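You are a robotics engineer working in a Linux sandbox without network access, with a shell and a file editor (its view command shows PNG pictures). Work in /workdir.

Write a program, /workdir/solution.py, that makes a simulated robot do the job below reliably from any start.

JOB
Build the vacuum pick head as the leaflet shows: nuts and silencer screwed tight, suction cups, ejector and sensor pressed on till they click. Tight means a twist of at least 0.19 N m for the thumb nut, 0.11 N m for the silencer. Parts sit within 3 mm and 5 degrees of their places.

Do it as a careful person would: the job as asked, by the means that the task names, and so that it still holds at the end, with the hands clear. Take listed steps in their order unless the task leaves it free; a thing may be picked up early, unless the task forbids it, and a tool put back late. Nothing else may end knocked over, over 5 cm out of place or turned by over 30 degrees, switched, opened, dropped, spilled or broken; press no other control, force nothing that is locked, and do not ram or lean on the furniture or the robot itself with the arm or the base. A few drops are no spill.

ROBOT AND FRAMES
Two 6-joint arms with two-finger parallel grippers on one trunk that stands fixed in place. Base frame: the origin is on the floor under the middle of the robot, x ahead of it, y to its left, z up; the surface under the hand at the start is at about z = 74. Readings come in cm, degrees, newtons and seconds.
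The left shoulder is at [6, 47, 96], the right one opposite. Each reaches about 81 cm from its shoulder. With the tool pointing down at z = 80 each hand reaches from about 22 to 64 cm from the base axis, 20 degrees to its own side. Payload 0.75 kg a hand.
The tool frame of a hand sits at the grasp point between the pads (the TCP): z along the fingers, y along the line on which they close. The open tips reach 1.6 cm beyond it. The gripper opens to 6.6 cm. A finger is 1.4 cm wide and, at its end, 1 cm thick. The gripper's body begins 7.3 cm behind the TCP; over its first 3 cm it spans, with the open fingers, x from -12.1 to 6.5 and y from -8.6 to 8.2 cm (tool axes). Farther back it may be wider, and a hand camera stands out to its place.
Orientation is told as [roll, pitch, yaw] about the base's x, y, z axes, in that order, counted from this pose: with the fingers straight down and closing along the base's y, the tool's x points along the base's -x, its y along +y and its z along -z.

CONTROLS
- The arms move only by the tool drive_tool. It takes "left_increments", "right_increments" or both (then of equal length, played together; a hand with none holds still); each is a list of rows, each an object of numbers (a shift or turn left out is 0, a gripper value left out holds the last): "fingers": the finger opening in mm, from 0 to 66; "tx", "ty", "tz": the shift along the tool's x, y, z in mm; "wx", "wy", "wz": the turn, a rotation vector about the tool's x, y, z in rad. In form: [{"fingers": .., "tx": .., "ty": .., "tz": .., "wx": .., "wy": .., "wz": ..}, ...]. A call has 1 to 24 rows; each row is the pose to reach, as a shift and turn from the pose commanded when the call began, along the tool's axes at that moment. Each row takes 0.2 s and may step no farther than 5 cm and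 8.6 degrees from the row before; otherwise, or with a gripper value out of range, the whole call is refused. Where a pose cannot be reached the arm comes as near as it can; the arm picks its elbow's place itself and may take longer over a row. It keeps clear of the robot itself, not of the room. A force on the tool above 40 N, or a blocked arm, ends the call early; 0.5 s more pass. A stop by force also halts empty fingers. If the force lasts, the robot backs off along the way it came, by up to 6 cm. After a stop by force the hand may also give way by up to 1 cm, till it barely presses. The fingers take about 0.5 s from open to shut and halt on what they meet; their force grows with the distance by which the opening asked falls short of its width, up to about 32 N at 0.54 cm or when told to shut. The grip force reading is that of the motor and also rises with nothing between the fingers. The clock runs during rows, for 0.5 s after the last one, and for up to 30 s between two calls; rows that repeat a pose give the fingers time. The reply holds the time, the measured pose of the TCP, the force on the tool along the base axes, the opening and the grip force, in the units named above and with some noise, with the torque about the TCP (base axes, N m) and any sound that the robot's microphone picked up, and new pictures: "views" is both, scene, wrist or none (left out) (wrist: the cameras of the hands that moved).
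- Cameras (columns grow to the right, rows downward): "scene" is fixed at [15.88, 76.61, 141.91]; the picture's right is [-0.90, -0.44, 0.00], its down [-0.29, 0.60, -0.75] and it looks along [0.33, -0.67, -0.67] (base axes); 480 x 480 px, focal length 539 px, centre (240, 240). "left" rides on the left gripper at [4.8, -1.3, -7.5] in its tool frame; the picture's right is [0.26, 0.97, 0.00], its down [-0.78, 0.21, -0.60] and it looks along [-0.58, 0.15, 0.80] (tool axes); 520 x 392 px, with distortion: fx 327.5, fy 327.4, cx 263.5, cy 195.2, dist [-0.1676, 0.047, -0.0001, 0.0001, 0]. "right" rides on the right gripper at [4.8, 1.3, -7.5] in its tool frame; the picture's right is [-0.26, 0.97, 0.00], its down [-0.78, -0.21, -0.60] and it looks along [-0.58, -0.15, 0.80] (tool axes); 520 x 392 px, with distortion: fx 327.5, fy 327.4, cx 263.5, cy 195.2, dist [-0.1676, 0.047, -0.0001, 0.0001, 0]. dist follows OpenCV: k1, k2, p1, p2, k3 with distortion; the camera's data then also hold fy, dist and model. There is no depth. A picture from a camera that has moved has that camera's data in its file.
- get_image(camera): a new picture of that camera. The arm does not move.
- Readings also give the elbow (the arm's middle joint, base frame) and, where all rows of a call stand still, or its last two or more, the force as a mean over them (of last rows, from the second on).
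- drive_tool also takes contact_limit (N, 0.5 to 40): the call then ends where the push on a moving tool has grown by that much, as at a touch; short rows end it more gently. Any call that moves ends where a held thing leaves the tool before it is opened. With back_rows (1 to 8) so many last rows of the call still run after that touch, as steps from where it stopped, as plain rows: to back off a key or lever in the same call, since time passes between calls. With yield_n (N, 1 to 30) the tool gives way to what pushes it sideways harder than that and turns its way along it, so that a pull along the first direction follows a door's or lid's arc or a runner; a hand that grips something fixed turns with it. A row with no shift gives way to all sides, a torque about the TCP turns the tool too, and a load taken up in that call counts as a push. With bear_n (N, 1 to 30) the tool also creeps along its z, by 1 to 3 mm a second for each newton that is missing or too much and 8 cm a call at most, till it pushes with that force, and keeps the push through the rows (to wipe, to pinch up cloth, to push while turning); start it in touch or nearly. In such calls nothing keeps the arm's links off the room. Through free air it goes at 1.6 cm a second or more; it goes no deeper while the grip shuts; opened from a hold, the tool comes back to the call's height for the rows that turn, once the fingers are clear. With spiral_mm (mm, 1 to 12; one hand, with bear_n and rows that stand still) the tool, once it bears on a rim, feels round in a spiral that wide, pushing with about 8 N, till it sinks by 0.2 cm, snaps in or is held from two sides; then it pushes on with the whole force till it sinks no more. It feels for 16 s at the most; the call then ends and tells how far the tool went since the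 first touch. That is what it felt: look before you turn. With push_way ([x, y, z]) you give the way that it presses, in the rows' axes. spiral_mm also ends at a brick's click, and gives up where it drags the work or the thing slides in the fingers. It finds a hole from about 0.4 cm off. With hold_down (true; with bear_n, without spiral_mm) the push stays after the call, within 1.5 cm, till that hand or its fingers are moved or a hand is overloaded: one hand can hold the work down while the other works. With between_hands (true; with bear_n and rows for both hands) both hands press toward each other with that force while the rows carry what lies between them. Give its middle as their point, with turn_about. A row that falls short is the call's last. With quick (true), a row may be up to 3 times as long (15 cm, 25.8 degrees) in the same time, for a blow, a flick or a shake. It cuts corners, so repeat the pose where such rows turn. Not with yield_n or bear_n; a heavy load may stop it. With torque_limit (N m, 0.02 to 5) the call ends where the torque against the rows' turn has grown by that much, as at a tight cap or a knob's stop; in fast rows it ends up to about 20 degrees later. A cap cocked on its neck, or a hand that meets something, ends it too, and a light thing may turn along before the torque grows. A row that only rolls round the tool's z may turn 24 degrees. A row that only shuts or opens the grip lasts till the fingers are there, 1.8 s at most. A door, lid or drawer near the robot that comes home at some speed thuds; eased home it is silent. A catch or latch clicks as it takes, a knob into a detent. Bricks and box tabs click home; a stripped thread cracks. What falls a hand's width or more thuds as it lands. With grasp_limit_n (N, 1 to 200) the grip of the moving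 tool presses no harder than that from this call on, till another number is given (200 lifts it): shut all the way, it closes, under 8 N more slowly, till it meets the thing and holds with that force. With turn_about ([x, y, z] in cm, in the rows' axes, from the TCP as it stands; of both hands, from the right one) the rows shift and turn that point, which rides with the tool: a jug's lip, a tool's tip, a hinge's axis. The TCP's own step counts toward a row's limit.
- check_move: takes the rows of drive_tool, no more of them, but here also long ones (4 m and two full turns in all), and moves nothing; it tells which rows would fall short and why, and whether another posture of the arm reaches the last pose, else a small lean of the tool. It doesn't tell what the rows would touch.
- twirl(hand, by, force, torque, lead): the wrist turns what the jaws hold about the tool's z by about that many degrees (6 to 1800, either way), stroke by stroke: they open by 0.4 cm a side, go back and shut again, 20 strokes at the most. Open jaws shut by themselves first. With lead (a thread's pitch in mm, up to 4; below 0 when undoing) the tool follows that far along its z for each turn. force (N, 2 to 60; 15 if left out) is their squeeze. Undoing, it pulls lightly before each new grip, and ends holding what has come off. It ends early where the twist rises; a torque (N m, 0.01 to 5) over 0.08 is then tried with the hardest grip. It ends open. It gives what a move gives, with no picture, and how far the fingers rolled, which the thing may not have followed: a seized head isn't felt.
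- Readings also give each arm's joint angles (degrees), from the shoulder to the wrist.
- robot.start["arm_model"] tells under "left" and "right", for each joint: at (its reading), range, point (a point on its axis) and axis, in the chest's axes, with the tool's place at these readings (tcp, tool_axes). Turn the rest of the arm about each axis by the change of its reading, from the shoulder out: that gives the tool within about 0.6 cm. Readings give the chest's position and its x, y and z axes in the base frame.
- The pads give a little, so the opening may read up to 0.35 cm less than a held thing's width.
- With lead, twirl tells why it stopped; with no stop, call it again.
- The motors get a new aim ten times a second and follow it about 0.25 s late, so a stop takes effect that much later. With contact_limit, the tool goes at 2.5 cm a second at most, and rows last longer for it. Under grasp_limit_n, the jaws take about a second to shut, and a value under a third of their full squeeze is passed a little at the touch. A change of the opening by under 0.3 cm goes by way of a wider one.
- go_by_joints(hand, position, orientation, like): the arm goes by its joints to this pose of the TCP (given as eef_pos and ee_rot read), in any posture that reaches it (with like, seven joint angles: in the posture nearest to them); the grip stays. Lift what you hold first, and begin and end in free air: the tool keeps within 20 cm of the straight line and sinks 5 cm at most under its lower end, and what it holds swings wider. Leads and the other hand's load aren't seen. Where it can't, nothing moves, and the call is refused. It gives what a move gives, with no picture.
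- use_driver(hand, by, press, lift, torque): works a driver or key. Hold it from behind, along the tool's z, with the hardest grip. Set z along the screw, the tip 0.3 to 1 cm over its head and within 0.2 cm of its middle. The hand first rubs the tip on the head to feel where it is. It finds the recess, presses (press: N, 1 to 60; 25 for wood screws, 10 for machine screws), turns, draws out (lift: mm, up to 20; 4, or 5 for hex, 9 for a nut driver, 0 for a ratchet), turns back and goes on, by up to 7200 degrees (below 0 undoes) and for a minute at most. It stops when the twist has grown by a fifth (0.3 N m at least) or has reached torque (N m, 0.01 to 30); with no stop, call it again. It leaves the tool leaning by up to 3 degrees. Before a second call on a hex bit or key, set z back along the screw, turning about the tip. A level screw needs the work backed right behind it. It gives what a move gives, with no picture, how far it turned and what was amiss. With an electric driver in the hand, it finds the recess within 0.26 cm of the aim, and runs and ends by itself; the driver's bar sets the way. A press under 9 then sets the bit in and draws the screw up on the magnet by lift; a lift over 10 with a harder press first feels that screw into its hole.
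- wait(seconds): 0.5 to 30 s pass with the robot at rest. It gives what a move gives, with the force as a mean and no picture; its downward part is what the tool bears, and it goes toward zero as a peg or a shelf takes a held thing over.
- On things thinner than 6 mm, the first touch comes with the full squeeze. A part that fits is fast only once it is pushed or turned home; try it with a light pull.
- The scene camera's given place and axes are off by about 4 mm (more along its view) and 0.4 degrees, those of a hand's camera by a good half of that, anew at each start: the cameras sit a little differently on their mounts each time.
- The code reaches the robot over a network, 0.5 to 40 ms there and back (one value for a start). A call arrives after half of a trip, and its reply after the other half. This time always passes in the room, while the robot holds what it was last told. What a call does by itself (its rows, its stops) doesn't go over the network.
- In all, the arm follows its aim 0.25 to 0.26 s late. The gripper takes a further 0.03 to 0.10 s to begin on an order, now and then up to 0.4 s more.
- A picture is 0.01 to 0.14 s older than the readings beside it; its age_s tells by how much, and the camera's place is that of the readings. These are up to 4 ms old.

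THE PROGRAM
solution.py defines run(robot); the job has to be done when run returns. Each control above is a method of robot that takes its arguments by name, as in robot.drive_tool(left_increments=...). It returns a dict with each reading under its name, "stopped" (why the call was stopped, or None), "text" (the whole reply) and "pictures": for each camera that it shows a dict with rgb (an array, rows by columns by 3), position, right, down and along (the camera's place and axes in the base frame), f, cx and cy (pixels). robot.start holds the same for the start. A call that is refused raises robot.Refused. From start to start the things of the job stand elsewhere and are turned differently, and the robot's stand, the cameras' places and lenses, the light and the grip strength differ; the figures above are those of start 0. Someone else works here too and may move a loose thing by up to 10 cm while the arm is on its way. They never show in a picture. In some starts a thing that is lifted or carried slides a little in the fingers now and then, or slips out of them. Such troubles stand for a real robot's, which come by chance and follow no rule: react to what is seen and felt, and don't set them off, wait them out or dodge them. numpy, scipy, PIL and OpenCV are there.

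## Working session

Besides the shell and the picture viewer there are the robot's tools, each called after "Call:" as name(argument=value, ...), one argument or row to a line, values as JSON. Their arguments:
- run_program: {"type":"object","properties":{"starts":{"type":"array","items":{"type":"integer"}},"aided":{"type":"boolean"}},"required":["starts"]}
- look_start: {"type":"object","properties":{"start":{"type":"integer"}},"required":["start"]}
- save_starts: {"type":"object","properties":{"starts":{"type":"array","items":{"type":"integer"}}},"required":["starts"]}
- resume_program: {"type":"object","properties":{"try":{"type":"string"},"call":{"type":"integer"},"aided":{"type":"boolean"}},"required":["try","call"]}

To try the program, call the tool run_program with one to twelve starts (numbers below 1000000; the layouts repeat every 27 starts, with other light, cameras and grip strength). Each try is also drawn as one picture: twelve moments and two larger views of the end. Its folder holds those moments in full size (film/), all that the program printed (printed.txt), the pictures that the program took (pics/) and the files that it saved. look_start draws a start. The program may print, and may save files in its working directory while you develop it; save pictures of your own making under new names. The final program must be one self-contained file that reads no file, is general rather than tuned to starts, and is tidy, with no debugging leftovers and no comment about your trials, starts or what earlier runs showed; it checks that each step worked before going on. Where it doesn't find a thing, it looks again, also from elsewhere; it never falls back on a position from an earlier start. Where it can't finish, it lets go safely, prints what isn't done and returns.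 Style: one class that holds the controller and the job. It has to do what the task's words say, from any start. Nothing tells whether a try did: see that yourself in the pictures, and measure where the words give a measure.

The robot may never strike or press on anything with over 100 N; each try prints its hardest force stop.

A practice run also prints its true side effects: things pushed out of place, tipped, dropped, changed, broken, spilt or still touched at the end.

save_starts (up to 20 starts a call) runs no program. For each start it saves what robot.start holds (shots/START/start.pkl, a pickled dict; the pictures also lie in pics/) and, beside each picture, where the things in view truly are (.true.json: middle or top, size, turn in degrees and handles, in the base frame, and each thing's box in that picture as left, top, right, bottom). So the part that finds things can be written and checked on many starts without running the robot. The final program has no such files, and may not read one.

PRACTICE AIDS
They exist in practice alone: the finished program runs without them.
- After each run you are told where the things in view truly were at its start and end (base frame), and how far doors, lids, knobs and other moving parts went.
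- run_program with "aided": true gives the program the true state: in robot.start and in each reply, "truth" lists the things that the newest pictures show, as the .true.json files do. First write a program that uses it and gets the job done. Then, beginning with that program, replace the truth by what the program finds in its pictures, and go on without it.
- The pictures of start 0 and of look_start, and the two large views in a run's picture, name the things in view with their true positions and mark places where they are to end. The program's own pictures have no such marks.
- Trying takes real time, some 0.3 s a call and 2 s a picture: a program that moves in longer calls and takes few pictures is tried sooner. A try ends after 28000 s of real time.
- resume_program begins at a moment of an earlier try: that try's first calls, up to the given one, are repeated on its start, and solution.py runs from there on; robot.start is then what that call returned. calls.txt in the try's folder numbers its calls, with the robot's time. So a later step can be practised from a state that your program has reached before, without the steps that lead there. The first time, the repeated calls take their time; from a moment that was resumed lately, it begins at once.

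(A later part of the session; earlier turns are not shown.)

```bash
cd /workdir && cat src/f_job.py
```

```text
    # ------------------------------------------------------------------------ taking and leaving

    def sight_part(self, hand, part, reaches, height=0.06):
        """Corrects a part's pose from where the hand is; the part must be about where it was."""
        shot, middle = self.look(hand), middle_of(part)
        tilt = (0.2 if part.kind.profile and part.pose[2, 2] > 0.99 else 1.0) * DEG
        prior = about(part.pose, middle, firmness((tilt, tilt, 6 * DEG), (0.6, 0.6, height)))
        fit = fit_thing([shot], part.kind, part.pose, prior, reaches)
        note("  sight", part.kind.name, middle_of(Thing(part.kind, fit.pose)) - middle, round(angle_between(fit.pose[:3, 2], part.pose[:3, 2]) / DEG, 1), fit.count, round(fit.share, 2))  #D
        if fit.share < 0.45 or norm(middle_of(Thing(part.kind, fit.pose)) - middle) > 1.0:
            raise Setback(f"the {part.kind.name} is not where it was")
        part.pose = fit.pose

    def close_on(self, hand, width, squeeze=200):
        stopped = self.set_fingers(hand, 0, squeeze)["stopped"]
        if squeeze > 20: note("  shut", self.gap(hand), width)  #D
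        if stopped or not width - 0.55 < self.gap(hand) < width + 0.4:
            raise Setback("the fingers did not close on the part as they should")

    def grip(self, part, move):
        """Closes a hand on a part, looking at it before the way down and between the fingers."""
        tools, widths, _ = grasps_of(part.kind)
        hand, width = move.hand, widths[move.grasp]

        def tool():
            return level(part) @ tools[move.grasp, move.spin]

        self.travel(hand, tool() @ shift(z=-5), fingers=width + OPENING)
        self.sight_part(hand, part, (14, 9, 5, 3, 2))
        self.reach(hand, tool() @ shift(z=-2), 0.2, 0.3, 2)
        for _ in range(3):
            self.reach(hand, tool(), 0.1, 0.2, pace=1.0)
            self.sight_part(hand, part, (8, 5, 3, 2))
            miss = (inverse(tool()) @ self.tool(hand))[:3, 3]
            note("  at grasp", miss, truth_in_tool(self, hand, part))  #D
            if (np.abs(miss) < (0.22, 0.25, 0.33)).all():
                break
        held = seated(part.kind, inverse(self.tool(hand)) @ level(part))
        self.close_on(hand, width)
        self.load = Load(hand, part.kind, width, held, held)
        self.check_load()

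    def check_load(self):
        """Looks at a part that has just been taken; only now a nut shows surely which way is up."""
        load, shot = self.load, self.look(self.load.hand)
        fit = self.sight_load(load, shot, 2 * DEG, 0.3)
        load.seen = fit.pose
        note("  held", load.kind.name, fit.share, fit.count)  #D
        if load.kind is NUT:
            pose = upside_down(NUT, load.pose)
            flipped = replace(load, pose=pose, seen=pose)
            if self.sight_load(flipped, shot, 2 * DEG, 0.3).share > max(fit.share, 0.75):
                self.load = flipped
                raise Setback("the nut is the other way up")

    def sight_load(self, load, shot, turns, shifts, reaches=(14, 9, 5, 3, 2)):
        """Fits a held part to a shot, letting it turn and shift by about so much."""
        bare = replace(shot, camera=self.mount[load.hand], hidden=np.zeros_like(shot.hidden))
        prior = firmness(turns * np.array([0.08, 1, 0.08]), shifts * np.array([1, 0.07, 1]))
        return fit_thing([bare], load.kind, load.seen, about(load.seen, (0, 0, 0.8), prior),
                         reaches, edges_past_fingers)

    def watch_load(self):
        """Follows a part that has slid in the fingers; returns the shot with the part hidden."""
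        load = self.load
        shot = self.look(load.hand)
        still = self.sight_load(load, shot, 0.01 * DEG, 0.001, (2,))
        down = self.tool(load.hand)[2, :3] * (-1, 0, -1)
        fit = max((self.sight_load(replace(load, seen=shift(*way * down) @ load.seen), shot,
                                   0.1 * DEG, 0.3) for way in np.arange(-1, 2.1, 0.5)),
                  key=lambda fit: fit.share * fit.count)
        turned = self.sight_load(replace(load, seen=fit.pose), shot, 4 * DEG, 0.3)
        counts = still.count, fit.count, turned.count  #D
        if turned.count > 1.15 * max(fit.count, still.count):
            fit = turned
        slid = fit.pose @ inverse(load.seen)
        note("  load", vector_of(slid)[1] / DEG, carry(slid, load.pose[:3, 3]) - load.pose[:3, 3], fit.count, still.count, round(fit.share, 2), counts[1:], "H", load.pose[:3, 3], truth_in_tool(self, load.hand, load))  #D
        if fit.share > max(0.6, still.share / 0.75):
            load.pose = min(slid @ load.pose, fit.pose,
                            key=lambda pose: norm((pose - load.pose)[:3, 3]))
            load.seen = fit.pose
            note("  SLID to", load.pose[:3, 3], load.pose is fit.pose)  #D
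        return masked(shot, [Thing(load.kind, self.tool(load.hand) @ load.pose)], 3)

    def lift(self, part, move):
        self.grip(part, move)
        self.loose.remove(part)
        if self.slide(move.hand, shift(z=3.5) @ self.tool(move.hand))["stopped"]:
            raise Setback(f"the {part.kind.name} did not come up")

    def let_go(self, hand):
        """Opens the fingers a little and draws them back."""
        self.load = None
        self.relax(hand)
        self.set_fingers(hand, self.opening[hand])
        self.slide(hand, self.tool(hand) @ shift(z=-5))

    def best_spin(self, goal, seat=None):
        """Of the poses like the goal, the one to which the held part is most easily brought."""
        load = self.load
        goals = goal @ spins_of(load.kind)
        costs = self.tool_costs((goals @ inverse(load.pose))[None], np.array([load.width]),
                                self.things(), seat, -0.15)[HANDS.index(load.hand), 0]
        if np.isinf(costs).all():
            raise Setback(f"the {load.kind.name} cannot be brought there as it is held")
        return goals[costs.argmin()]

    def put_down(self, rest):
        load, hand = self.load, self.load.hand
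        rest = self.best_spin(rest)
        self.travel(hand, shift(z=3.5) @ rest @ inverse(load.pose))
        self.watch_load()
        tool = rest @ inverse(load.pose)
        self.descend(hand, shift(z=0.45) @ tool, 0.3)
        self.slide(hand, shift(z=-0.08) @ tool, 0.3, push=-1.5 * UP)
        note("  placed", self.tool(hand)[:3, 3] - tool[:3, 3], rest[:3, 3])  #D
        self.loose.append(Thing(load.kind, shift(*(self.tool(hand) - tool)[:2, 3]) @ rest))
        self.let_go(hand)

    def shift_part(self, part, move):
        """Takes a part to the rest of a move, and returns it as it then is."""
        note("SHIFT", part.kind.name, describe(part, move))  #D
        if np.isinf(move.cost):
            raise Setback(f"the {part.kind.name} cannot be grasped")
        self.lift(part, move)
        self.put_down(move.rest)
        return self.loose[-1]

    def put_aside(self, part, keep_clear):
        part = self.inspect(part)
        self.shift_part(part, self.way_aside(part, keep_clear))

    # ------------------------------------------------------------------------ moving by dragging

    def bring_body_in_reach(self):
        """Drags the body by its bar till the hands can work on all of its seats."""
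        while self.overreach(self.body) > 0:
            move, in_way = self.way_of_body()
            note("BODY", self.overreach(self.body), (move.rest - self.body)[:2, 3], vector_of(move.rest @ inverse(self.body))[2] / DEG, [p.kind.name for p in in_way], describe(Thing(BODY, self.body), move))  #D
            if in_way:
                way = vector_of(inverse(self.body) @ move.rest)
                self.put_aside(in_way[0], [Thing(BODY, self.body @ motion(share * way))
                                           for share in (0.3, 0.6, 1.0)])
            else:
                self.drag_body(move)
            self.spend()

    def drag_body(self, move):
        """Drags the body to the rest of a move; to turn it, the hand must turn farther."""
        hand, grasp = move.hand, grasps_of(BODY)[0][move.grasp, 0]
        self.travel(hand, self.body @ grasp @ shift(z=-6), fingers=3.6 + OPENING)
        before = self.body
        if not self.refit_body([self.look(hand)]) or norm((self.body - before)[:3, 3]) > 1.5:
            raise Setback("the body is not where it was")
        for back in (2.5, 0):
            self.reach(hand, self.body @ grasp @ shift(z=-back), 0.15, 0.2)
        self.close_on(hand, 3.6)
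        way = np.round(vector_of(inverse(self.body) @ move.rest)[2], 2)
        grasp = inverse(self.body) @ twisted(self.tool(hand), np.sign(way) * GRIP_PLAY)
        try:
            self.haul(hand, move.rest @ grasp)
        finally:
            body = self.tool(hand) @ inverse(grasp)
            x, y, _ = carry(body, (0, BAR_Y, 1.8))
            self.body = flat_pose(x, y, bearing(body[:3, 0])) @ shift(y=-BAR_Y)
        self.let_go(hand)
        self.find_body(self.views(self.outline(), (24, 36)))
        note("  dragged", (self.body - move.rest)[:2, 3], vector_of(move.rest @ inverse(self.body))[2] / DEG, self.overreach(self.body))  #D

    def haul(self, hand, goal):
        """Moves the tool level to a pose, pulling the harder the more a load holds it back."""
        pull = np.zeros(3)
        for _ in range(4):
            if self.slide(hand, goal, 1.0, push=pull)["stopped"]:
                raise Setback("a dragged thing is stuck")
            miss = (goal - self.tool(hand))[:3, 3] * (1, 1, 0)
            note("  haul", miss, pull, self.tool(hand)[2, 3] - goal[2, 3])  #D
            if norm(miss) < 0.5:
                break
            pull = pull + unit(miss) * min(4 * norm(miss), 7)

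    def sweep_strip(self, strip):
        """Draws a strip that lies beyond a grasp nearer, with the open fingers behind it."""
        hand, start, end, goal = self.way_of_sweep(strip)
        self.travel(hand, shift(z=3.5) @ start, fingers=6.6)
        self.sight_part(hand, strip, (14, 9, 5, 3, 2))
        self.descend(hand, start, 0.3)
        self.slide(hand, shift(z=-0.5) @ start, 0.3)
        self.haul(hand, shift(z=-0.5) @ end)
        self.slide(hand, shift(*unit((start - end)[:3, 3]) + UP) @ self.tool(hand))
        self.slide(hand, shift(z=4) @ self.tool(hand))
        strip.pose = goal

    def clear_channel(self, x, ways):
        """Pushes what lies between bar and block off the body, with the tip of one finger."""
        hand, start, end = self.way_through_channel(x, ways)
        self.travel(hand, start @ shift(z=-7), fingers=STRADDLE)
        before = self.body
        self.refit_body([self.look(hand)])
        start, end = self.body @ inverse(before) @ np.array([start, end])
        for back in (2.5, 0.7, 0):
            self.reach(hand, start @ shift(z=-back), 0.13, 0.2, pace=1.0)
        self.slide(hand, end, 0.7)
        note("  cleared", carry(inverse(self.body), self.tool(hand)[:3, 3]), self.state[hand + "_contact_force"])  #D
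        self.let_go(hand)

    # ------------------------------------------------------------------------ mounting

    def choose_part(self, seat):
        """The handiest part for a seat, as a close look shows it; one on the body goes first.

        A part that has been dropped and is not found may lie unseen in the body's channel.
        """
        def cost(part):
            way = min(self.way_to_seat(part, seat, self.things(part), 1).cost, 20)
            return way - part.merit * (40 if self.lies_over(PLATE, part) else 5)

        parts = [part for part in self.loose if part.kind is seat.kind]
        try:
            if not parts:
                raise Setback(f"no {seat.kind.name} is to be seen")
            return self.inspect(min(parts, key=cost))
        except Setback:
            if seat.kind in self.dropped:
                self.clear_channel(0, [(-1) ** self.surveys])
            raise

    def fetch(self, seat):
        """Lifts a part for a seat, after whatever moves it takes to hold it rightly for that."""
        part = self.choose_part(seat)
        while True:
            self.spend()
            if is_askew(part):
                move = self.way_aside(part)
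            else:
                move = self.way_to_seat(part, seat, self.things(part))
            if np.isinf(move.cost):
                self.make_room(part, seat)
            elif move.rest is not None:
                part = self.shift_part(part, move)
            else:
                note("FETCH", part.kind.name, describe(part, move))  #D
                return self.lift(part, move)
            part = self.inspect(part)

    def make_room(self, part, seat):
        """Frees a part that cannot be grasped for its seat.

        It is pushed out of the body's channel, or a neighbour that bars the way is taken off;
        else the strip is drawn nearer, and a small part is taken out with the fingers brushing
        what is round it.
        """
        if self.lies_over(CHANNEL, part):
            self.clear_channel(carry(inverse(self.body), middle_of(part))[0], (1, -1))
            raise Setback(f"the {part.kind.name} lay in the body's channel")
        ends = [part, Thing(seat.kind, self.body @ seat.pose)]
        near = sorted(without(self.loose, part),
                      key=lambda other: room_at(ends, points_of(other), 20.0).min())[:3]
        clearing = Thing(CLEARING, shift(*middle_of(part)[:2], TABLE))
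        for gone in [[other] for other in near] + [near[:2], near]:
            if gone and self.way_to_seat(part, seat, self.things(part, *gone)).cost < np.inf:
                return self.put_aside(gone[0], [clearing])
        if part.kind is STRIP:
            return self.sweep_strip(part)
        return self.shift_part(part, self.way_aside(part, least=-0.3))

    def insert(self, seat):
        """Tries the held part on its seat, at places round about, till it goes home."""
        load, hand = self.load, self.load.hand
        place = inverse(self.body) @ self.best_spin(self.body @ seat.pose, seat)

        def home():
            return self.body @ place @ inverse(load.pose)

        rims = [0.0]
        self.begun.append(seat)
        for pecks in PECKS:
            self.travel(hand, shift(z=seat.travel + 3.5) @ home())
            if not self.refit_body([self.watch_load()]):
                raise Setback("the body is not where it was")
            mark_bias(self, seat)  #D
            outward = turn(z=bearing(home()[:3, 3] - self.shoulder[hand]))
            for peck in pecks:
                entry = shift(*carry(outward, (*peck, seat.travel))) @ home()
                entered = self.enter(hand, seat, entry, rims)
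                if entered and self.press(hand, seat, home()):
                    self.filled.append(seat)
                    return
                rise = entry[2, 3] + 0.8 - self.tool(hand)[2, 3]
                self.slide(hand, shift(z=rise) @ self.tool(hand), 1.0)
                if entered:
                    break
        raise Setback(f"the {seat.kind.name} does not go home")

    def enter(self, hand, seat, entry, rims):
        """Sets the part lightly on the mouth of its seat; tells whether it sinks in.

        rims holds the heights at which it has come to rest so far; a new one is added.
        """
        def height():
            return self.tool(hand)[2, 3] - entry[2, 3]

        def sunk():
            return self.clicked() or height() < min(max(rims), 0.15) - seat.depth

        self.sounds = ""
        self.descend(hand, shift(z=0.35) @ entry, 0.08)
        if not seat.depth:
            return True
        before = self.tool(hand)[:3, 3] - entry[:3, 3]  #D
        stopped = self.slide(hand, shift(z=-0.1) @ entry, 0.25, push=-4 * UP, rest=2)["stopped"]
        first = height()  #D
        for most in (np.inf, -0.15):
            if not stopped and not sunk() and height() < most:
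                stopped = self.bear_down(hand, 3.5)["stopped"]
        note("  peck", seat.kind.name, before, first, self.tool(hand)[:3, 3] - entry[:3, 3], self.sounds, true_miss(self, seat), sunk())  #D
        if stopped:
            raise Setback("the arm was stopped at the seat: " + stopped)
        rims.append(height())
        return sunk()

    def clicked(self):
        return "snap" in self.sounds or "click" in self.sounds

    def press(self, hand, seat, home):
        """Brings a part that has entered down to its seat or its thread; tells whether it did."""
        home = shift(*(self.tool(hand) - home)[:2, 3]) @ home
        if not seat.click:
            return bool(seat.twist) or self.lower(hand, home)
        for force in np.arange(4, seat.click + 3, 3):
            if self.clicked():
                break
            reply = (self.bear_down(hand, 3) if force > 4
                     else self.slide(hand, home, 0.3, push=-force * UP, rest=2))
            if reply["stopped"]:
                break
        note("  pressed", force, (self.tool(hand) - home)[2, 3], self.sounds)  #D
        return self.clicked()

    def lower(self, hand, home):
        """Leads a part down its guides step by step, and works it free wherever it catches."""
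        def height():
            return self.tool(hand)[2, 3] - home[2, 3]

        goal, sizes = height(), [0.3, 0.4, 0.5, 0.5, 0.6, 0.6]
        while goal > 0 or height() > 0.3:
            if height() < goal + 0.3:
                goal = max(height() - 0.45, -0.1)
                reply = self.slide(hand, shift(z=goal) @ home, 0.25, push=np.zeros(3))
            elif sizes:
                note("  caught", height(), goal, (self.tool(hand) - home)[:2, 3], self.load and true_miss(self, next(s for s in SEATS if s not in self.finished)))  #D
                self.bear_down(hand, 1.5)
                reply = self.wiggle(hand, sizes.pop(0))
                home = shift(*(self.tool(hand) - home)[:2, 3]) @ home
            else:
                return False
            if reply["stopped"]:
                return False
        note("  lowered", height())  #D
        return not self.bear_down(hand, 3)["stopped"]

    def screw(self, hand, seat, part, turns):
        """Runs a part down its thread in a grip that slips at its seat, then tightens it."""
        turned = 0.0
        if turns:
            turned = STROKE - self.joints(hand)[5]
            self.roll(hand, STROKE, torque_limit=0.1)
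        for _ in range(int(1.2 * seat.turns) + 5):
            self.turn_back(hand, seat, part, -STROKE)
            self.close_on(hand, seat.kind.grips[0][4], 10)
            stopped = self.roll(hand, STROKE, torque_limit=0.06)["stopped"]
            turned += STROKE + self.joints(hand)[5]
            note("  stroke", round(turned / DEG), bool(stopped), self.state[hand + "_ft_torque"][2], (inverse(self.body @ seat.pose) @ part.pose)[:3, 3], (self.tool(hand) - part.pose)[:3, 3])  #D
            due = turned > 2 * np.pi * (0.4 * turns if stopped else turns + 0.5)
            if due and self.tighten(hand, seat, part):
                return
        raise Setback(f"the {seat.kind.name} does not get tight")

    def turn_back(self, hand, seat, part, angle):
        """Turns the open hand back round a screwed part, and centres it there by sight."""
        _, _, grip, _, width = seat.kind.grips[0]

        def centre(across):
            tool = self.tool(hand)
            goal = swing(tool[:3, 2], -UP) @ tool
            goal[:3, 3] = *part.pose[:2, 3], TABLE + seat.pose[2, 3] + grip + 1.25
            if norm((goal - tool)[:2, 3]) > across or abs((goal - tool)[2, 3]) > 0.25:
                note("  centre", (goal - tool)[:3, 3])  #D
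                self.reach(hand, goal, 0.13, 0.2, pace=0.5)

        self.set_fingers(hand, width + OPENING)
        centre(0.45)
        self.roll(hand, angle)
        self.aim[hand] = self.aim[hand] @ turn(z=self.joints(hand)[5] - angle)
        self.sight_part(hand, part, (10, 6, 4, 2), 0.15)
        centre(0.22)

    def tighten(self, hand, seat, part):
        """Turns on with the hardest grip till the twist is well over what is asked for."""
        def twist_at(angle):
            return self.roll(hand, angle * DEG)[hand + "_ft_torque"][2]

        self.turn_back(hand, seat, part, -50 * DEG)
        friction = np.clip(twist_at(-45), 0.02, 0.08)
        self.close_on(hand, seat.kind.grips[0][4])
        twist = 0.0
        for angle in range(-42, 46, 3):
            twist = max(twist, twist_at(angle) - friction)
            if twist > 1.5 * seat.twist or angle > -12 and twist < 0.07:
                break
        note("  tighten", angle, round(twist, 3), friction, self.sounds)  #D
        return twist > 1.15 * seat.twist

    def offset(self, seat, part):
        return (part.pose - self.body @ seat.pose)[:3, 3]

    def fit_on_seat(self, shots, seat):
        """The best fit of a seat's part to the shots, at any height on its way in."""
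        others = [Thing(BODY_BUT_STUDS, self.body)] + self.mounted(self.body, seat)
        fits = [fit_thing(shots, seat.kind, self.body @ seat.pose @ shift(z=height),
                          firmness(0.7 * DEG, (0.04, 0.04, 0.3)), (6, 4, 3, 2),
                          partial(edges_among, others))
                for height in np.arange(0, seat.travel + 0.2, 0.45)]
        return max(fits, key=lambda fit: fit.share)

    def part_on(self, seat):
        """Looks at a seat from the side; returns the part as it stands there, if there is one."""
        shots = []
        for _ in range(3):
            home = Thing(seat.kind, self.body @ seat.pose)
            points = np.vstack([middle_of(home) + ring_of(6.0), points_of(home)[::12]])
            shots.append(self.view(points, (19, 30), shots, 45 * DEG))
            if not self.refit_body(shots):
                raise Setback("the body is not where it was")
            fit = self.fit_on_seat(shots, seat)
            part = Thing(seat.kind, fit.pose)
            note("  sits", seat.kind.name, self.offset(seat, part), round(fit.share, 2), fit.count, truth_on_body(self, part, True))  #D
            if fit.share > 0.72 and norm(self.offset(seat, part)) < 0.22:
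                break
        if fit.share > 0.66:
            self.filled = without(self.filled, seat) + [seat]
            return part
        self.begun, self.pushed = without(self.begun, seat), without(self.pushed, seat)
        if seat in self.filled:
            self.filled.remove(seat)
            raise Setback(f"the {seat.kind.name} has not stayed on its seat")
        self.renew_parts(shots, middle_of(home), [])
        return None

    def push_again(self, seat, part):
        """Takes hold of a part that stands on its seat, and pushes it home or else draws it off."""
        source = self.handling_costs(seat.kind, part.pose, self.things(but=seat), seat)
        move = self.best_move(source, [None], np.zeros((1, 1, 1)), 0)
        if np.isinf(move.cost):
            raise Setback(f"the {seat.kind.name} cannot be grasped on its seat")
        self.grip(part, move)
        home, self.sounds = shift(z=-self.offset(seat, part)[2]) @ self.tool(move.hand), ""
        if not self.press(move.hand, seat, home) and seat not in self.pushed:
            self.filled.remove(seat)
            raise Setback(f"the {seat.kind.name} does not go home")

    def is_done(self, seat, part):
        """Whether a part has been made fast and is seen to sit at its place."""
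        fast = seat in self.pushed or not (seat.click or seat.twist)
        allowed = 0.22 if self.pushed.count(seat) < 2 else 0.35
        return fast and norm(self.offset(seat, part)) < allowed

    def mount_part(self, seat):
        """Does what a seat still needs: its part set on it, made fast, and seen to sit there."""
        part = self.part_on(seat) if seat in self.begun else None
        if part is not None and self.is_done(seat, part):
            self.finished.append(seat)
        elif self.overreach(self.body) > 0:
            self.bring_body_in_reach()
        elif part is None:
            self.fetch(seat)
            self.insert(seat)
            self.finish(seat, seat.turns)
        else:
            self.push_again(seat, part)
            self.finish(seat, 0)

    def finish(self, seat, turns):
        """Lets go of the part on a seat, after screwing it tight if it has a thread."""
        load, self.load = self.load, None
        if seat.twist:
            height = self.offset(seat, Thing(seat.kind, self.tool(load.hand) @ load.pose))[2]
            pose = self.body @ seat.pose @ shift(z=np.clip(height, 0, seat.travel))
            self.screw(load.hand, seat, Thing(seat.kind, pose), turns)
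        self.pushed.append(seat)
        self.let_go(load.hand)

    # ------------------------------------------------------------------------ the job

    def spend(self):
        """Counts an effort, so that no step is tried for ever."""
        self.patience -= 1
        if self.state["clock"] > 3000: self.patience = -1  #D
        if self.patience < 0:
            raise Unfinished("a step took too many tries")

    def free_hands(self):
        """Puts down what is still held, and draws the fingers back from whatever they are at."""
        if self.load is not None:
            with suppress(*FAILURES):
                self.rescue_load()
        for hand in HANDS:
            if self.holds(hand) or self.tool(hand)[2, 3] < TABLE + 9:
                self.let_go(hand)

    def rescue_load(self):
        """Sets the held part down on a free place, upright if it can be."""
        load = self.load
        self.slide(load.hand, shift(z=4) @ self.tool(load.hand))
        self.watch_load()
        ways = attitudes(load.kind, 8)
        rests = self.resting_places(load.kind, self.things(), ways, 2 + 8 // len(ways),
                                    SIDE[load.hand] * 20)
        tools = np.array([rest @ spins_of(load.kind) @ inverse(load.pose) for rest in rests])
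        costs = self.tool_costs(tools, np.full(len(rests), load.width), self.things(), least=0)
        costs = costs[HANDS.index(load.hand)].min(1) + [3 - 3 * rest[2, 2] for rest in rests]
        self.put_down(rests[costs.argmin()])

    def persist(self, seat):
        """Works on a seat till it is finished; after a setback, frees the hands and looks round."""
        self.patience = 36
        while seat not in self.finished:
            self.spend()
            try:
                if self.in_doubt:
                    self.free_hands()
                    self.survey()
                    self.in_doubt = False
                self.mount_part(seat)
            except FAILURES as failure:
                note("SETBACK", failure, "" if isinstance(failure, Setback) else _tb.format_exc())  #D
                print("Setback:", failure)
                self.in_doubt = True
                self.patience -= 2

    def prepare(self):
        """Finds the body, by the fixed camera or else from above, and calibrates the arms on it."""
        for attempt in range(4):
            with suppress(*FAILURES):
                shots = self.overview(attempt - 1) if attempt else [self.look("scene")]
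                if self.locate_body(shots) and self.calibrate():
                    return
            note("SETBACK in calibration")  #D
            self.offsets = {hand: np.zeros(6) for hand in HANDS}
            self.mount = dict(self.stated_mount)
        raise Unfinished("the body was not seen well enough to calibrate the arms")

    def assemble(self):
        for seat in SEATS:
            self.persist(seat)
            checkpoint(self, str(SEATS.index(seat)))  #D

    def withdraw(self):
        """Takes the hands clear, with a last look at the whole head if it is complete."""
        self.free_hands()
        self.park("left")
        if len(self.finished) < len(SEATS):
            self.park("right")
        elif not self.refit_body([self.view(self.outline(), (36, 46), hands=["right"])]):
            print("The last look does not show the head as it was built.")

    def build(self):
        try:
            self.prepare()
            checkpoint(self, "cal")  #D
            self.assemble()
        except Unfinished as trouble:
            print("Stopped:", trouble)
        try:
            self.withdraw()
        except FAILURES as failure:
            print("The hands may not be clear:", failure)
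        missing = [seat.kind.name for seat in without(SEATS, *self.finished)]
        print("Not done: " + ", ".join(missing) if missing else "The pick head is built.")


def run(robot):
    PickHeadBuilder(robot).build()
```

```bash
cd /workdir && cat src/e_plan.py
```

```text
    # ------------------------------------------------------------------------ what stands where

    def mounted(self, body, but=None):
        return [Thing(seat.kind, body @ seat.pose) for seat in without(self.filled, but)]

    def things(self, *left_out, but=None):
        """All that is known to stand on the table, less some loose things or one seat's part."""
        body = [] if self.body is None else [Thing(BODY, self.body)]
        loose = without(self.loose, *left_out)
        return [PEDESTAL] + body + self.mounted(self.body, but) + self.fixtures + loose

    def stands(self):
        return [thing for thing in self.fixtures if thing.kind in STANDS]

    def supports(self):
        """The things that a loose part may stand on."""
        return [thing for thing in self.things(*self.loose) if thing.kind in (BODY, STRIP) + STANDS]

    def lies_over(self, box, thing):
        """Whether a thing's middle lies over this piece of the body."""
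        return over(box, carry(inverse(self.body), middle_of(thing)), -0.3)

    def wanted(self, kind):
        return count_of(kind, without(SEATS, *self.filled))

    def overview(self, count):
        """Pictures of the whole table from both hands, from other places for each count."""
        ahead, aside, spin = ((0, 0, 0), (0, -4, 20), (2, 2, -15))[count % 3]
        shots = []
        for hand in sorted(HANDS, key=lambda name: abs(self.tool(name)[1, 3])):
            for x, y, height, yaw, lean in OVERVIEW:
                tool = leaning_tool(x + ahead * (x < 45), SIDE[hand] * (y + aside), TABLE + height,
                                    SIDE[hand] * (yaw + spin) * DEG, lean * DEG)
                if np.isfinite(self.posture_cost(hand, tool)):
                    self.travel(hand, tool, fingers=6.6)
                    shots.append(self.look(hand))
        return shots

    def refit_body(self, shots):
        """Corrects the body's place; tells whether the shots show it about there."""
        for reaches in ((10, 6, 4, 2, 2), (22, 15, 10, 6, 4, 2, 2)):
            fit = fit_model(shots, partial(assembly_edges, self.filled), self.body,
                            firmness((0.05 * DEG, 0.05 * DEG, 2 * DEG), (0.5, 0.5, 0.005)), reaches)
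            note("  body", vector_of(inverse(self.body) @ fit.pose)[2:5] * (57.3, 1, 1), fit.count, round(fit.share, 2))  #D
            if fit.share > 0.55 and fit.count > 25:
                self.body = flat_pose(*fit.pose[:2, 3], bearing(fit.pose[:3, 0]))
                return True
        return False

    def outline(self):
        return carry(self.body, body_edge_sets()[0][0][::4])

    def find_body(self, shots):
        """Finds the body in shots, where it was or else wherever it has gone."""
        if self.refit_body(fullest_shots(shots, self.outline(), 3)):
            return
        before = self.body
        found, _ = search_body(shots, self.body[:3, 3], 25, np.arange(0, 360, 4) * DEG,
                               not self.wanted(STRIP))
        for self.body in (found, before):
            if self.refit_body(self.views(self.outline(), (28, 40))):
                return
        raise Setback("the body is not to be seen")

    def survey(self):
        """Finds everything on the table anew."""
        shots = self.overview(self.surveys)
        self.surveys += 1
        self.table = find_table(shots)
        self.find_body(shots)
        self.fixtures, self.loose = [find_leaflet(shots)], []
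        if self.wanted(STRIP):
            self.loose = [find_strip(shots, self.table, self.things())]
        for kind in STANDS:
            self.fixtures.append(find_stand(shots, kind, self.table, self.things()))
        self.fixtures = [thing for thing in self.fixtures if thing.merit > 0.3]
        self.loose += self.new_parts(shots, self.table, without(SEATS, *self.filled))
        note("survey", report(self))  #D

    def new_parts(self, shots, area, expected):
        """The small loose parts that the shots show within an area.

        Expected grey parts that do not show by colour or bore are looked for by their edges.
        """
        trays = [thing for thing in self.fixtures if thing.kind in TRAYS]
        small = [part for part in self.loose if part.kind is not STRIP]
        known = without(self.things(*small), *trays)
        known += [Thing(seat.kind, self.body @ seat.pose) for seat in self.begun]
        parts = find_parts(shots, partial(telltale_spots, known, area), self.supports())
        parts = [part for i, part in enumerate(parts) if part.merit > (
            0.3 if count_of(part.kind, parts[:i]) < self.wanted(part.kind) else 0.55)]
        for kind in (NUT, SILENCER):
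            sure = [part for part in parts if part.merit > 0.45 or part.kind is not kind]
            lacking = count_of(kind, expected) - count_of(kind, sure)
            if lacking > 0:
                inner = np.add(area, [[2], [-2]])
                more = find_parts(shots, partial(strange_spots, known + sure, trays, inner, [kind]),
                                  self.supports())
                note("second pass", kind.name, report(self, more[:4]))  #D
                more = [part for part in more[:lacking] if part.merit > 0.55]
                parts = more + [part for part in parts if room_at(more, middle_of(part)) > 0.5]
        return parts

    def renew_parts(self, shots, middle, expected):
        """Replaces what is known of the small parts round a place by what close shots show."""
        area = np.clip([middle - 9, middle + 9], *self.table)
        found = self.new_parts(shots, area, expected)
        self.loose = found + [old for old in self.loose if old.kind is STRIP or not (
            room_at(found, middle_of(old)) < 0.8 or over(area, middle_of(old), 2)
            and min(view_cost(shot, middle_of(old)) for shot in shots) < 40)]

    def inspect(self, part):
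        """Looks closely at a part and its neighbours; returns it as it now is."""
        middle = middle_of(part)
        if part.kind is STRIP:
            shots = self.views(points_of(part), (22, 34))
            strip = fitted_strip(shots, part.pose)
            if strip.merit < 0.7:
                strip = max(strip, find_strip(shots, self.table, self.things(part)), key=merit_of)
            self.loose[self.loose.index(part)] = strip
            if strip.merit < 0.6:
                raise Setback("the strip is not where it was")
        else:
            shots = self.views(middle + ring_of(3.5), (17, 24))
        for stand in self.stands():
            fit = fit_thing([masked(shot, self.loose) for shot in shots], stand.kind, stand.pose,
                            FLAT, (12, 8, 4, 2))
            if fit.share > 0.65 and fit.count > 60:
                stand.pose = fit.pose
        self.renew_parts(shots, middle, [part])
        note("inspect", part.kind.name, middle, report(self, [p for p in self.loose if norm(middle_of(p) - middle) < 9]))  #D
        again = [new for new in self.loose if new.kind is part.kind and new is not part
                 and new.merit > 0.4 and (new.kind is STRIP or norm(middle_of(new) - middle) < 3.5)]
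        if not again:
            raise Setback(f"the {part.kind.name} is not where it was")
        return min(again, key=lambda new: norm(middle_of(new) - middle))

    # ------------------------------------------------------------------------ planning

    def tool_costs(self, tools, widths, things, seat=None, least=LEAST_ROOM):
        """How awkward and how cramped it is to come to tool poses, indexed [hand, grasp, spin].

        At a screwed seat the tool must be upright and have room for whole turns.
        """
        raised = shift(z=3.5 + (seat.travel if seat else 0)) @ tools
        stages = np.array([tools, raised, tools @ shift(z=-5)])
        costs = np.array([self.posture_cost(hand, stages).max(0) for hand in HANDS])
        reached = np.isfinite(costs).any(0)
        screwed = seat is not None and seat.twist > 0
        if screwed:
            costs[:, tools[..., 2, 2] > -np.cos(5 * DEG)] = np.inf
            reached[:] = np.isfinite(costs).any((0, 2))[:, None]
        rooms = np.full(reached.shape, 1.0)
        for width in np.unique(widths):
            which = reached & (widths == width)[:, None]
            ways = np.array([tools[which], tools[which] @ shift(z=-2.5)])
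            rooms[which] = gripper_room(ways, width - 0.2, width + OPENING, things, 1.0).min(0)
        if screwed:
            rooms[:] = rooms.min(1, keepdims=True)
        costs += np.where(rooms > least, 4 * excess(0.7, rooms), np.inf)
        return costs * (1 if seat is None else 1.5)

    def handling_costs(self, kind, pose, things, seat=None, least=LEAST_ROOM):
        """The cost of holding a part in this pose, indexed [hand, grasp, spin]."""
        tools, widths, own = grasps_of(kind)
        return self.tool_costs(pose @ tools, widths, things, seat, least) + own[:, None] / 2

    def resting_places(self, kind, things, ways, count, side=0.0):
        """For each way of resting, some well spread poses with free room, at about y = side."""
        places = np.array([(x, y, TABLE) for x in np.arange(max(self.table[0][0] + 4, 28), 62, 2.0)
                           for y in np.arange(-56, 57, 2.0)])
        along = np.linspace(-1, 1, 9)[:, None] * excess(kind.solids[0].half[0], 1.4)
        poses = []
        for attitude in ways:
            line = places[:, None] + along * attitude[:3, 0]
            room = room_at(things, line + UP, 6.0).min(1) * over(self.table, line, 3).all(1)
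            merits = np.where(room > 3.2, room, -np.inf) - 0.08 * norm(places[:, :2] - (34, side))
            for _ in range(count):
                if merits.max() > -np.inf:
                    place = places[merits.argmax()]
                    poses.append(resting(kind, attitude, place, TABLE))
                    merits[norm(places - place) < 9] = -np.inf
        return poses

    def best_move(self, source, rests, tables, onward):
        """The cheapest move to one of the rests, given their costs and what follows on each."""
        totals = source.min(2) + tables + np.reshape(onward, (-1, 1, 1))
        rest, hand, grasp = np.unravel_index(totals.argmin(), totals.shape)
        return Move(totals.min(), HANDS[hand], grasp, source[hand, grasp].argmin(), rests[rest])

    def way_to_seat(self, part, seat, things, effort=4):
        """The first move of a part's cheapest way to its seat, if need be by rests on the table."""
        kind = part.kind
        source = self.handling_costs(kind, part.pose, things)
        rests = [None]
        tables = [self.handling_costs(kind, self.body @ seat.pose, things, seat).min(2)]
        ways = attitudes(kind, 24 if kind is STRIP else 8)
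        upright = [way for way in ways if way[2, 2] > 0.9]
        lying = [way for way in ways if abs(way[2, 2]) < 0.2]
        inverted = [way for way in ways if max(way[2, 2], part.pose[2, 2]) < -0.5]
        stages = ([], 0), (upright, 4 + 8 // len(upright)), (lying, 3), (inverted, 6)
        for more, count in stages[:effort]:
            for rest in self.resting_places(kind, things, more, count):
                rests.append(rest)
                tables.append(self.handling_costs(kind, rest, things).min(2))
            steps = np.array([(table + np.array(tables)).min((1, 2)) for table in tables]) + 4
            onward = np.r_[0, np.full(len(rests) - 1, np.inf)]
            for _ in range(4):
                onward = np.minimum(onward, (steps + onward).min(1))
            move = self.best_move(source, rests, np.array(tables), onward)
            if move.cost < 9 or np.isinf(source).all() or np.isinf(tables[0]).all():
                break
        return move

    def way_aside(self, part, keep_clear=(), least=LEAST_ROOM):
        """The move that takes a part to a free place away from the given things."""
        things = self.things(part)
        ways = [way for way in attitudes(part.kind, 24 if part.kind is STRIP else 8)
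                if way[2, 2] > 0.9 or abs(way[2, 2] - part.pose[2, 2]) < 0.3]
        rests = self.resting_places(part.kind, things + list(keep_clear), ways, 2 + 6 // len(ways),
                                    0.7 * part.pose[1, 3])
        if not rests:
            raise Setback("there is no free place on the table")
        tables = [self.handling_costs(part.kind, rest, things).min(2) for rest in rests]
        source = self.handling_costs(part.kind, level(part), things, least=least)
        return self.best_move(source, rests, np.array(tables),
                              [3 - 3 * rest[2, 2] for rest in rests])

    def overreach(self, bodies):
        """How far the farthest unfinished seat lies beyond the hands' reach, for each pose."""
        seats = without(SEATS, *self.finished)
        places = carry_all(bodies, np.array([seat.pose[:3, 3] for seat in seats]))
        spans = np.min([norm((places - self.shoulder[hand])[..., :2]) for hand in HANDS], 0)
        return (spans - [UPRIGHT_REACH if seat.twist else LEANING_REACH for seat in seats]).max(-1)

    def way_of_body(self):
        """The least drag that brings the seats in reach, and the parts in its way."""
        slides = np.array(list(product(range(-22, 5), range(-16, 17), BODY_TURNS)))
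        place = np.r_[self.body[:2, 3], bearing(self.body[:3, 0])]
        goals = flat_poses(place + slides * (1, 1, DEG))
        corners = carry_all(goals, corners_of(BODY.solids[0]))
        good = (self.overreach(goals) < -1.5) & over(self.table, corners, 0.5).all(1)
        slides, goals = slides[good], goals[good]
        stages = np.linalg.inv(flat_poses(place + np.linspace(0, slides * (1, 1, DEG), 7, axis=1)))
        costs, blockers = norm(slides[:, :2]) + 0.2 * np.abs(slides[:, 2]), {}
        for thing in self.fixtures + self.loose:
            points = carry_all(stages, points_of(thing))
            room = outside(PLATE, points[..., 0], points[..., 1]).min(2)
            blockers[thing] = room.min(1) < np.minimum(room[:, 0] - 0.2, 1.3)
            costs += np.where(blockers[thing], 6 if thing in self.loose else np.inf, 0)
        for i in np.argsort(costs)[:min(60, np.isfinite(costs).sum())]:
            in_way = [part for part in self.loose if blockers[part][i]]
            others = self.fixtures + without(self.loose, *in_way)
            source, table = (self.handling_costs(
                BODY, pose, [*others, Thing(BODY_BUT_BAR, pose), *self.mounted(pose)])
                for pose in (self.body, goals[i]))
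            move = self.best_move(source, [goals[i]], table.min(2)[None], 0)
            if move.cost < np.inf:
                return move, in_way
        raise Setback("the body cannot be brought within reach")

    def way_through_channel(self, x, ways):
        """The hand, and its first and last pose, that push what lies at x out of the channel.

        One finger runs in the channel, and the other one beyond the block or the bar.
        """
        paths = []
        for way, side, face, across, along in product(ways, (1, -1), (0, 180), range(-8, 9, 4),
                                                      range(-40, 41, 10)):
            tool = (shift(0, 0.3 + 0.15 * side, 1.0) @ turn(across * DEG, along * DEG)
                    @ leaning_tool(0, side * (STRADDLE / 2 + 0.3), 0, face * DEG)
                    @ shift(-0.33, 0, -1.62))
            path = [self.body @ shift(at) @ tool for at in np.linspace(x - 4.2 * way, 15 * way, 20)]
            paths.append([path[0] @ shift(z=-back) for back in (7, 4, 2)] + path)
        paths = np.array(paths)
        things = self.things(*(part for part in self.loose if self.lies_over(CHANNEL, part)))
        rooms = gripper_room(paths, STRADDLE, STRADDLE, things, 1.0).min(1)
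        costs = np.array([self.posture_cost(hand, paths).max(1) for hand in HANDS])
        costs += np.where(rooms > 0.1, 20 * excess(0.5, rooms), np.inf)
        hand, best = np.unravel_index(costs.argmin(), costs.shape)
        note("CHANNEL", x, ways, costs.min(), rooms[best], HANDS[hand], carry(inverse(self.body), paths[best, [3, -1], :3, 3]))  #D
        if np.isinf(costs.min()):
            raise Setback("the body's channel cannot be cleared")
        return HANDS[hand], paths[best, 3], paths[best, -1]

    def way_of_sweep(self, strip):
        """The hand that draws the strip nearer, its first and last pose, and the strip's end pose.

        Drawn off its middle, the strip also swings round.
        """
        hand = min(HANDS, key=lambda name: norm(strip.pose[:3, 3] - self.shoulder[name]))
        flat = flat_pose(*strip.pose[:2, 3], bearing(strip.pose[:3, 0]), strip.pose[2, 3])
        if (flat[:3, 3] - self.shoulder[hand]) @ flat[:3, 1] < 0:
            flat = flat @ turn(z=np.pi)
        things, choices = self.things(strip), []
        for x in np.arange(-12, 13, 1.5):
            lever = np.sign(x) * max(abs(x) - 3.6, 0)
            starts = np.array([flat @ leaning_tool(x, 3.0, 0.45, np.pi / 2, lean * DEG)
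                               @ shift(-0.5, 0, -1.6) for lean in range(0, 55, 5)])
            for way in range(2, 13, 2):
                swung = turn(z=-way * lever / (lever ** 2 + STRIP_BOX[1][0] ** 2 / 3))
                goal = flat @ shift(lever, -way) @ swung @ shift(-lever)
                if room_at(things, points_of(Thing(STRIP, goal)) + 0.1 * UP).min() < 2.4:
                    break
                ends = shift(*-(way + 1.0) * flat[:3, 1]) @ starts
                costs = self.tool_costs(np.stack([starts, ends], 1), np.full(len(starts), 5.3),
                                        things, least=0)[HANDS.index(hand)].max(1)
                best, cost = costs.argmin(), costs.min() + 0.2 * abs(x) - 0.5 * way
                choices.append((cost, starts[best], ends[best], goal))
        cost, *poses = min(choices, key=lambda choice: choice[0], default=(np.inf,))
        note("SWEEP", cost, [pose[:3, 3] for pose in poses])  #D
        if np.isinf(cost):
            raise Setback("the strip lies out of reach")
        return hand, *poses
```

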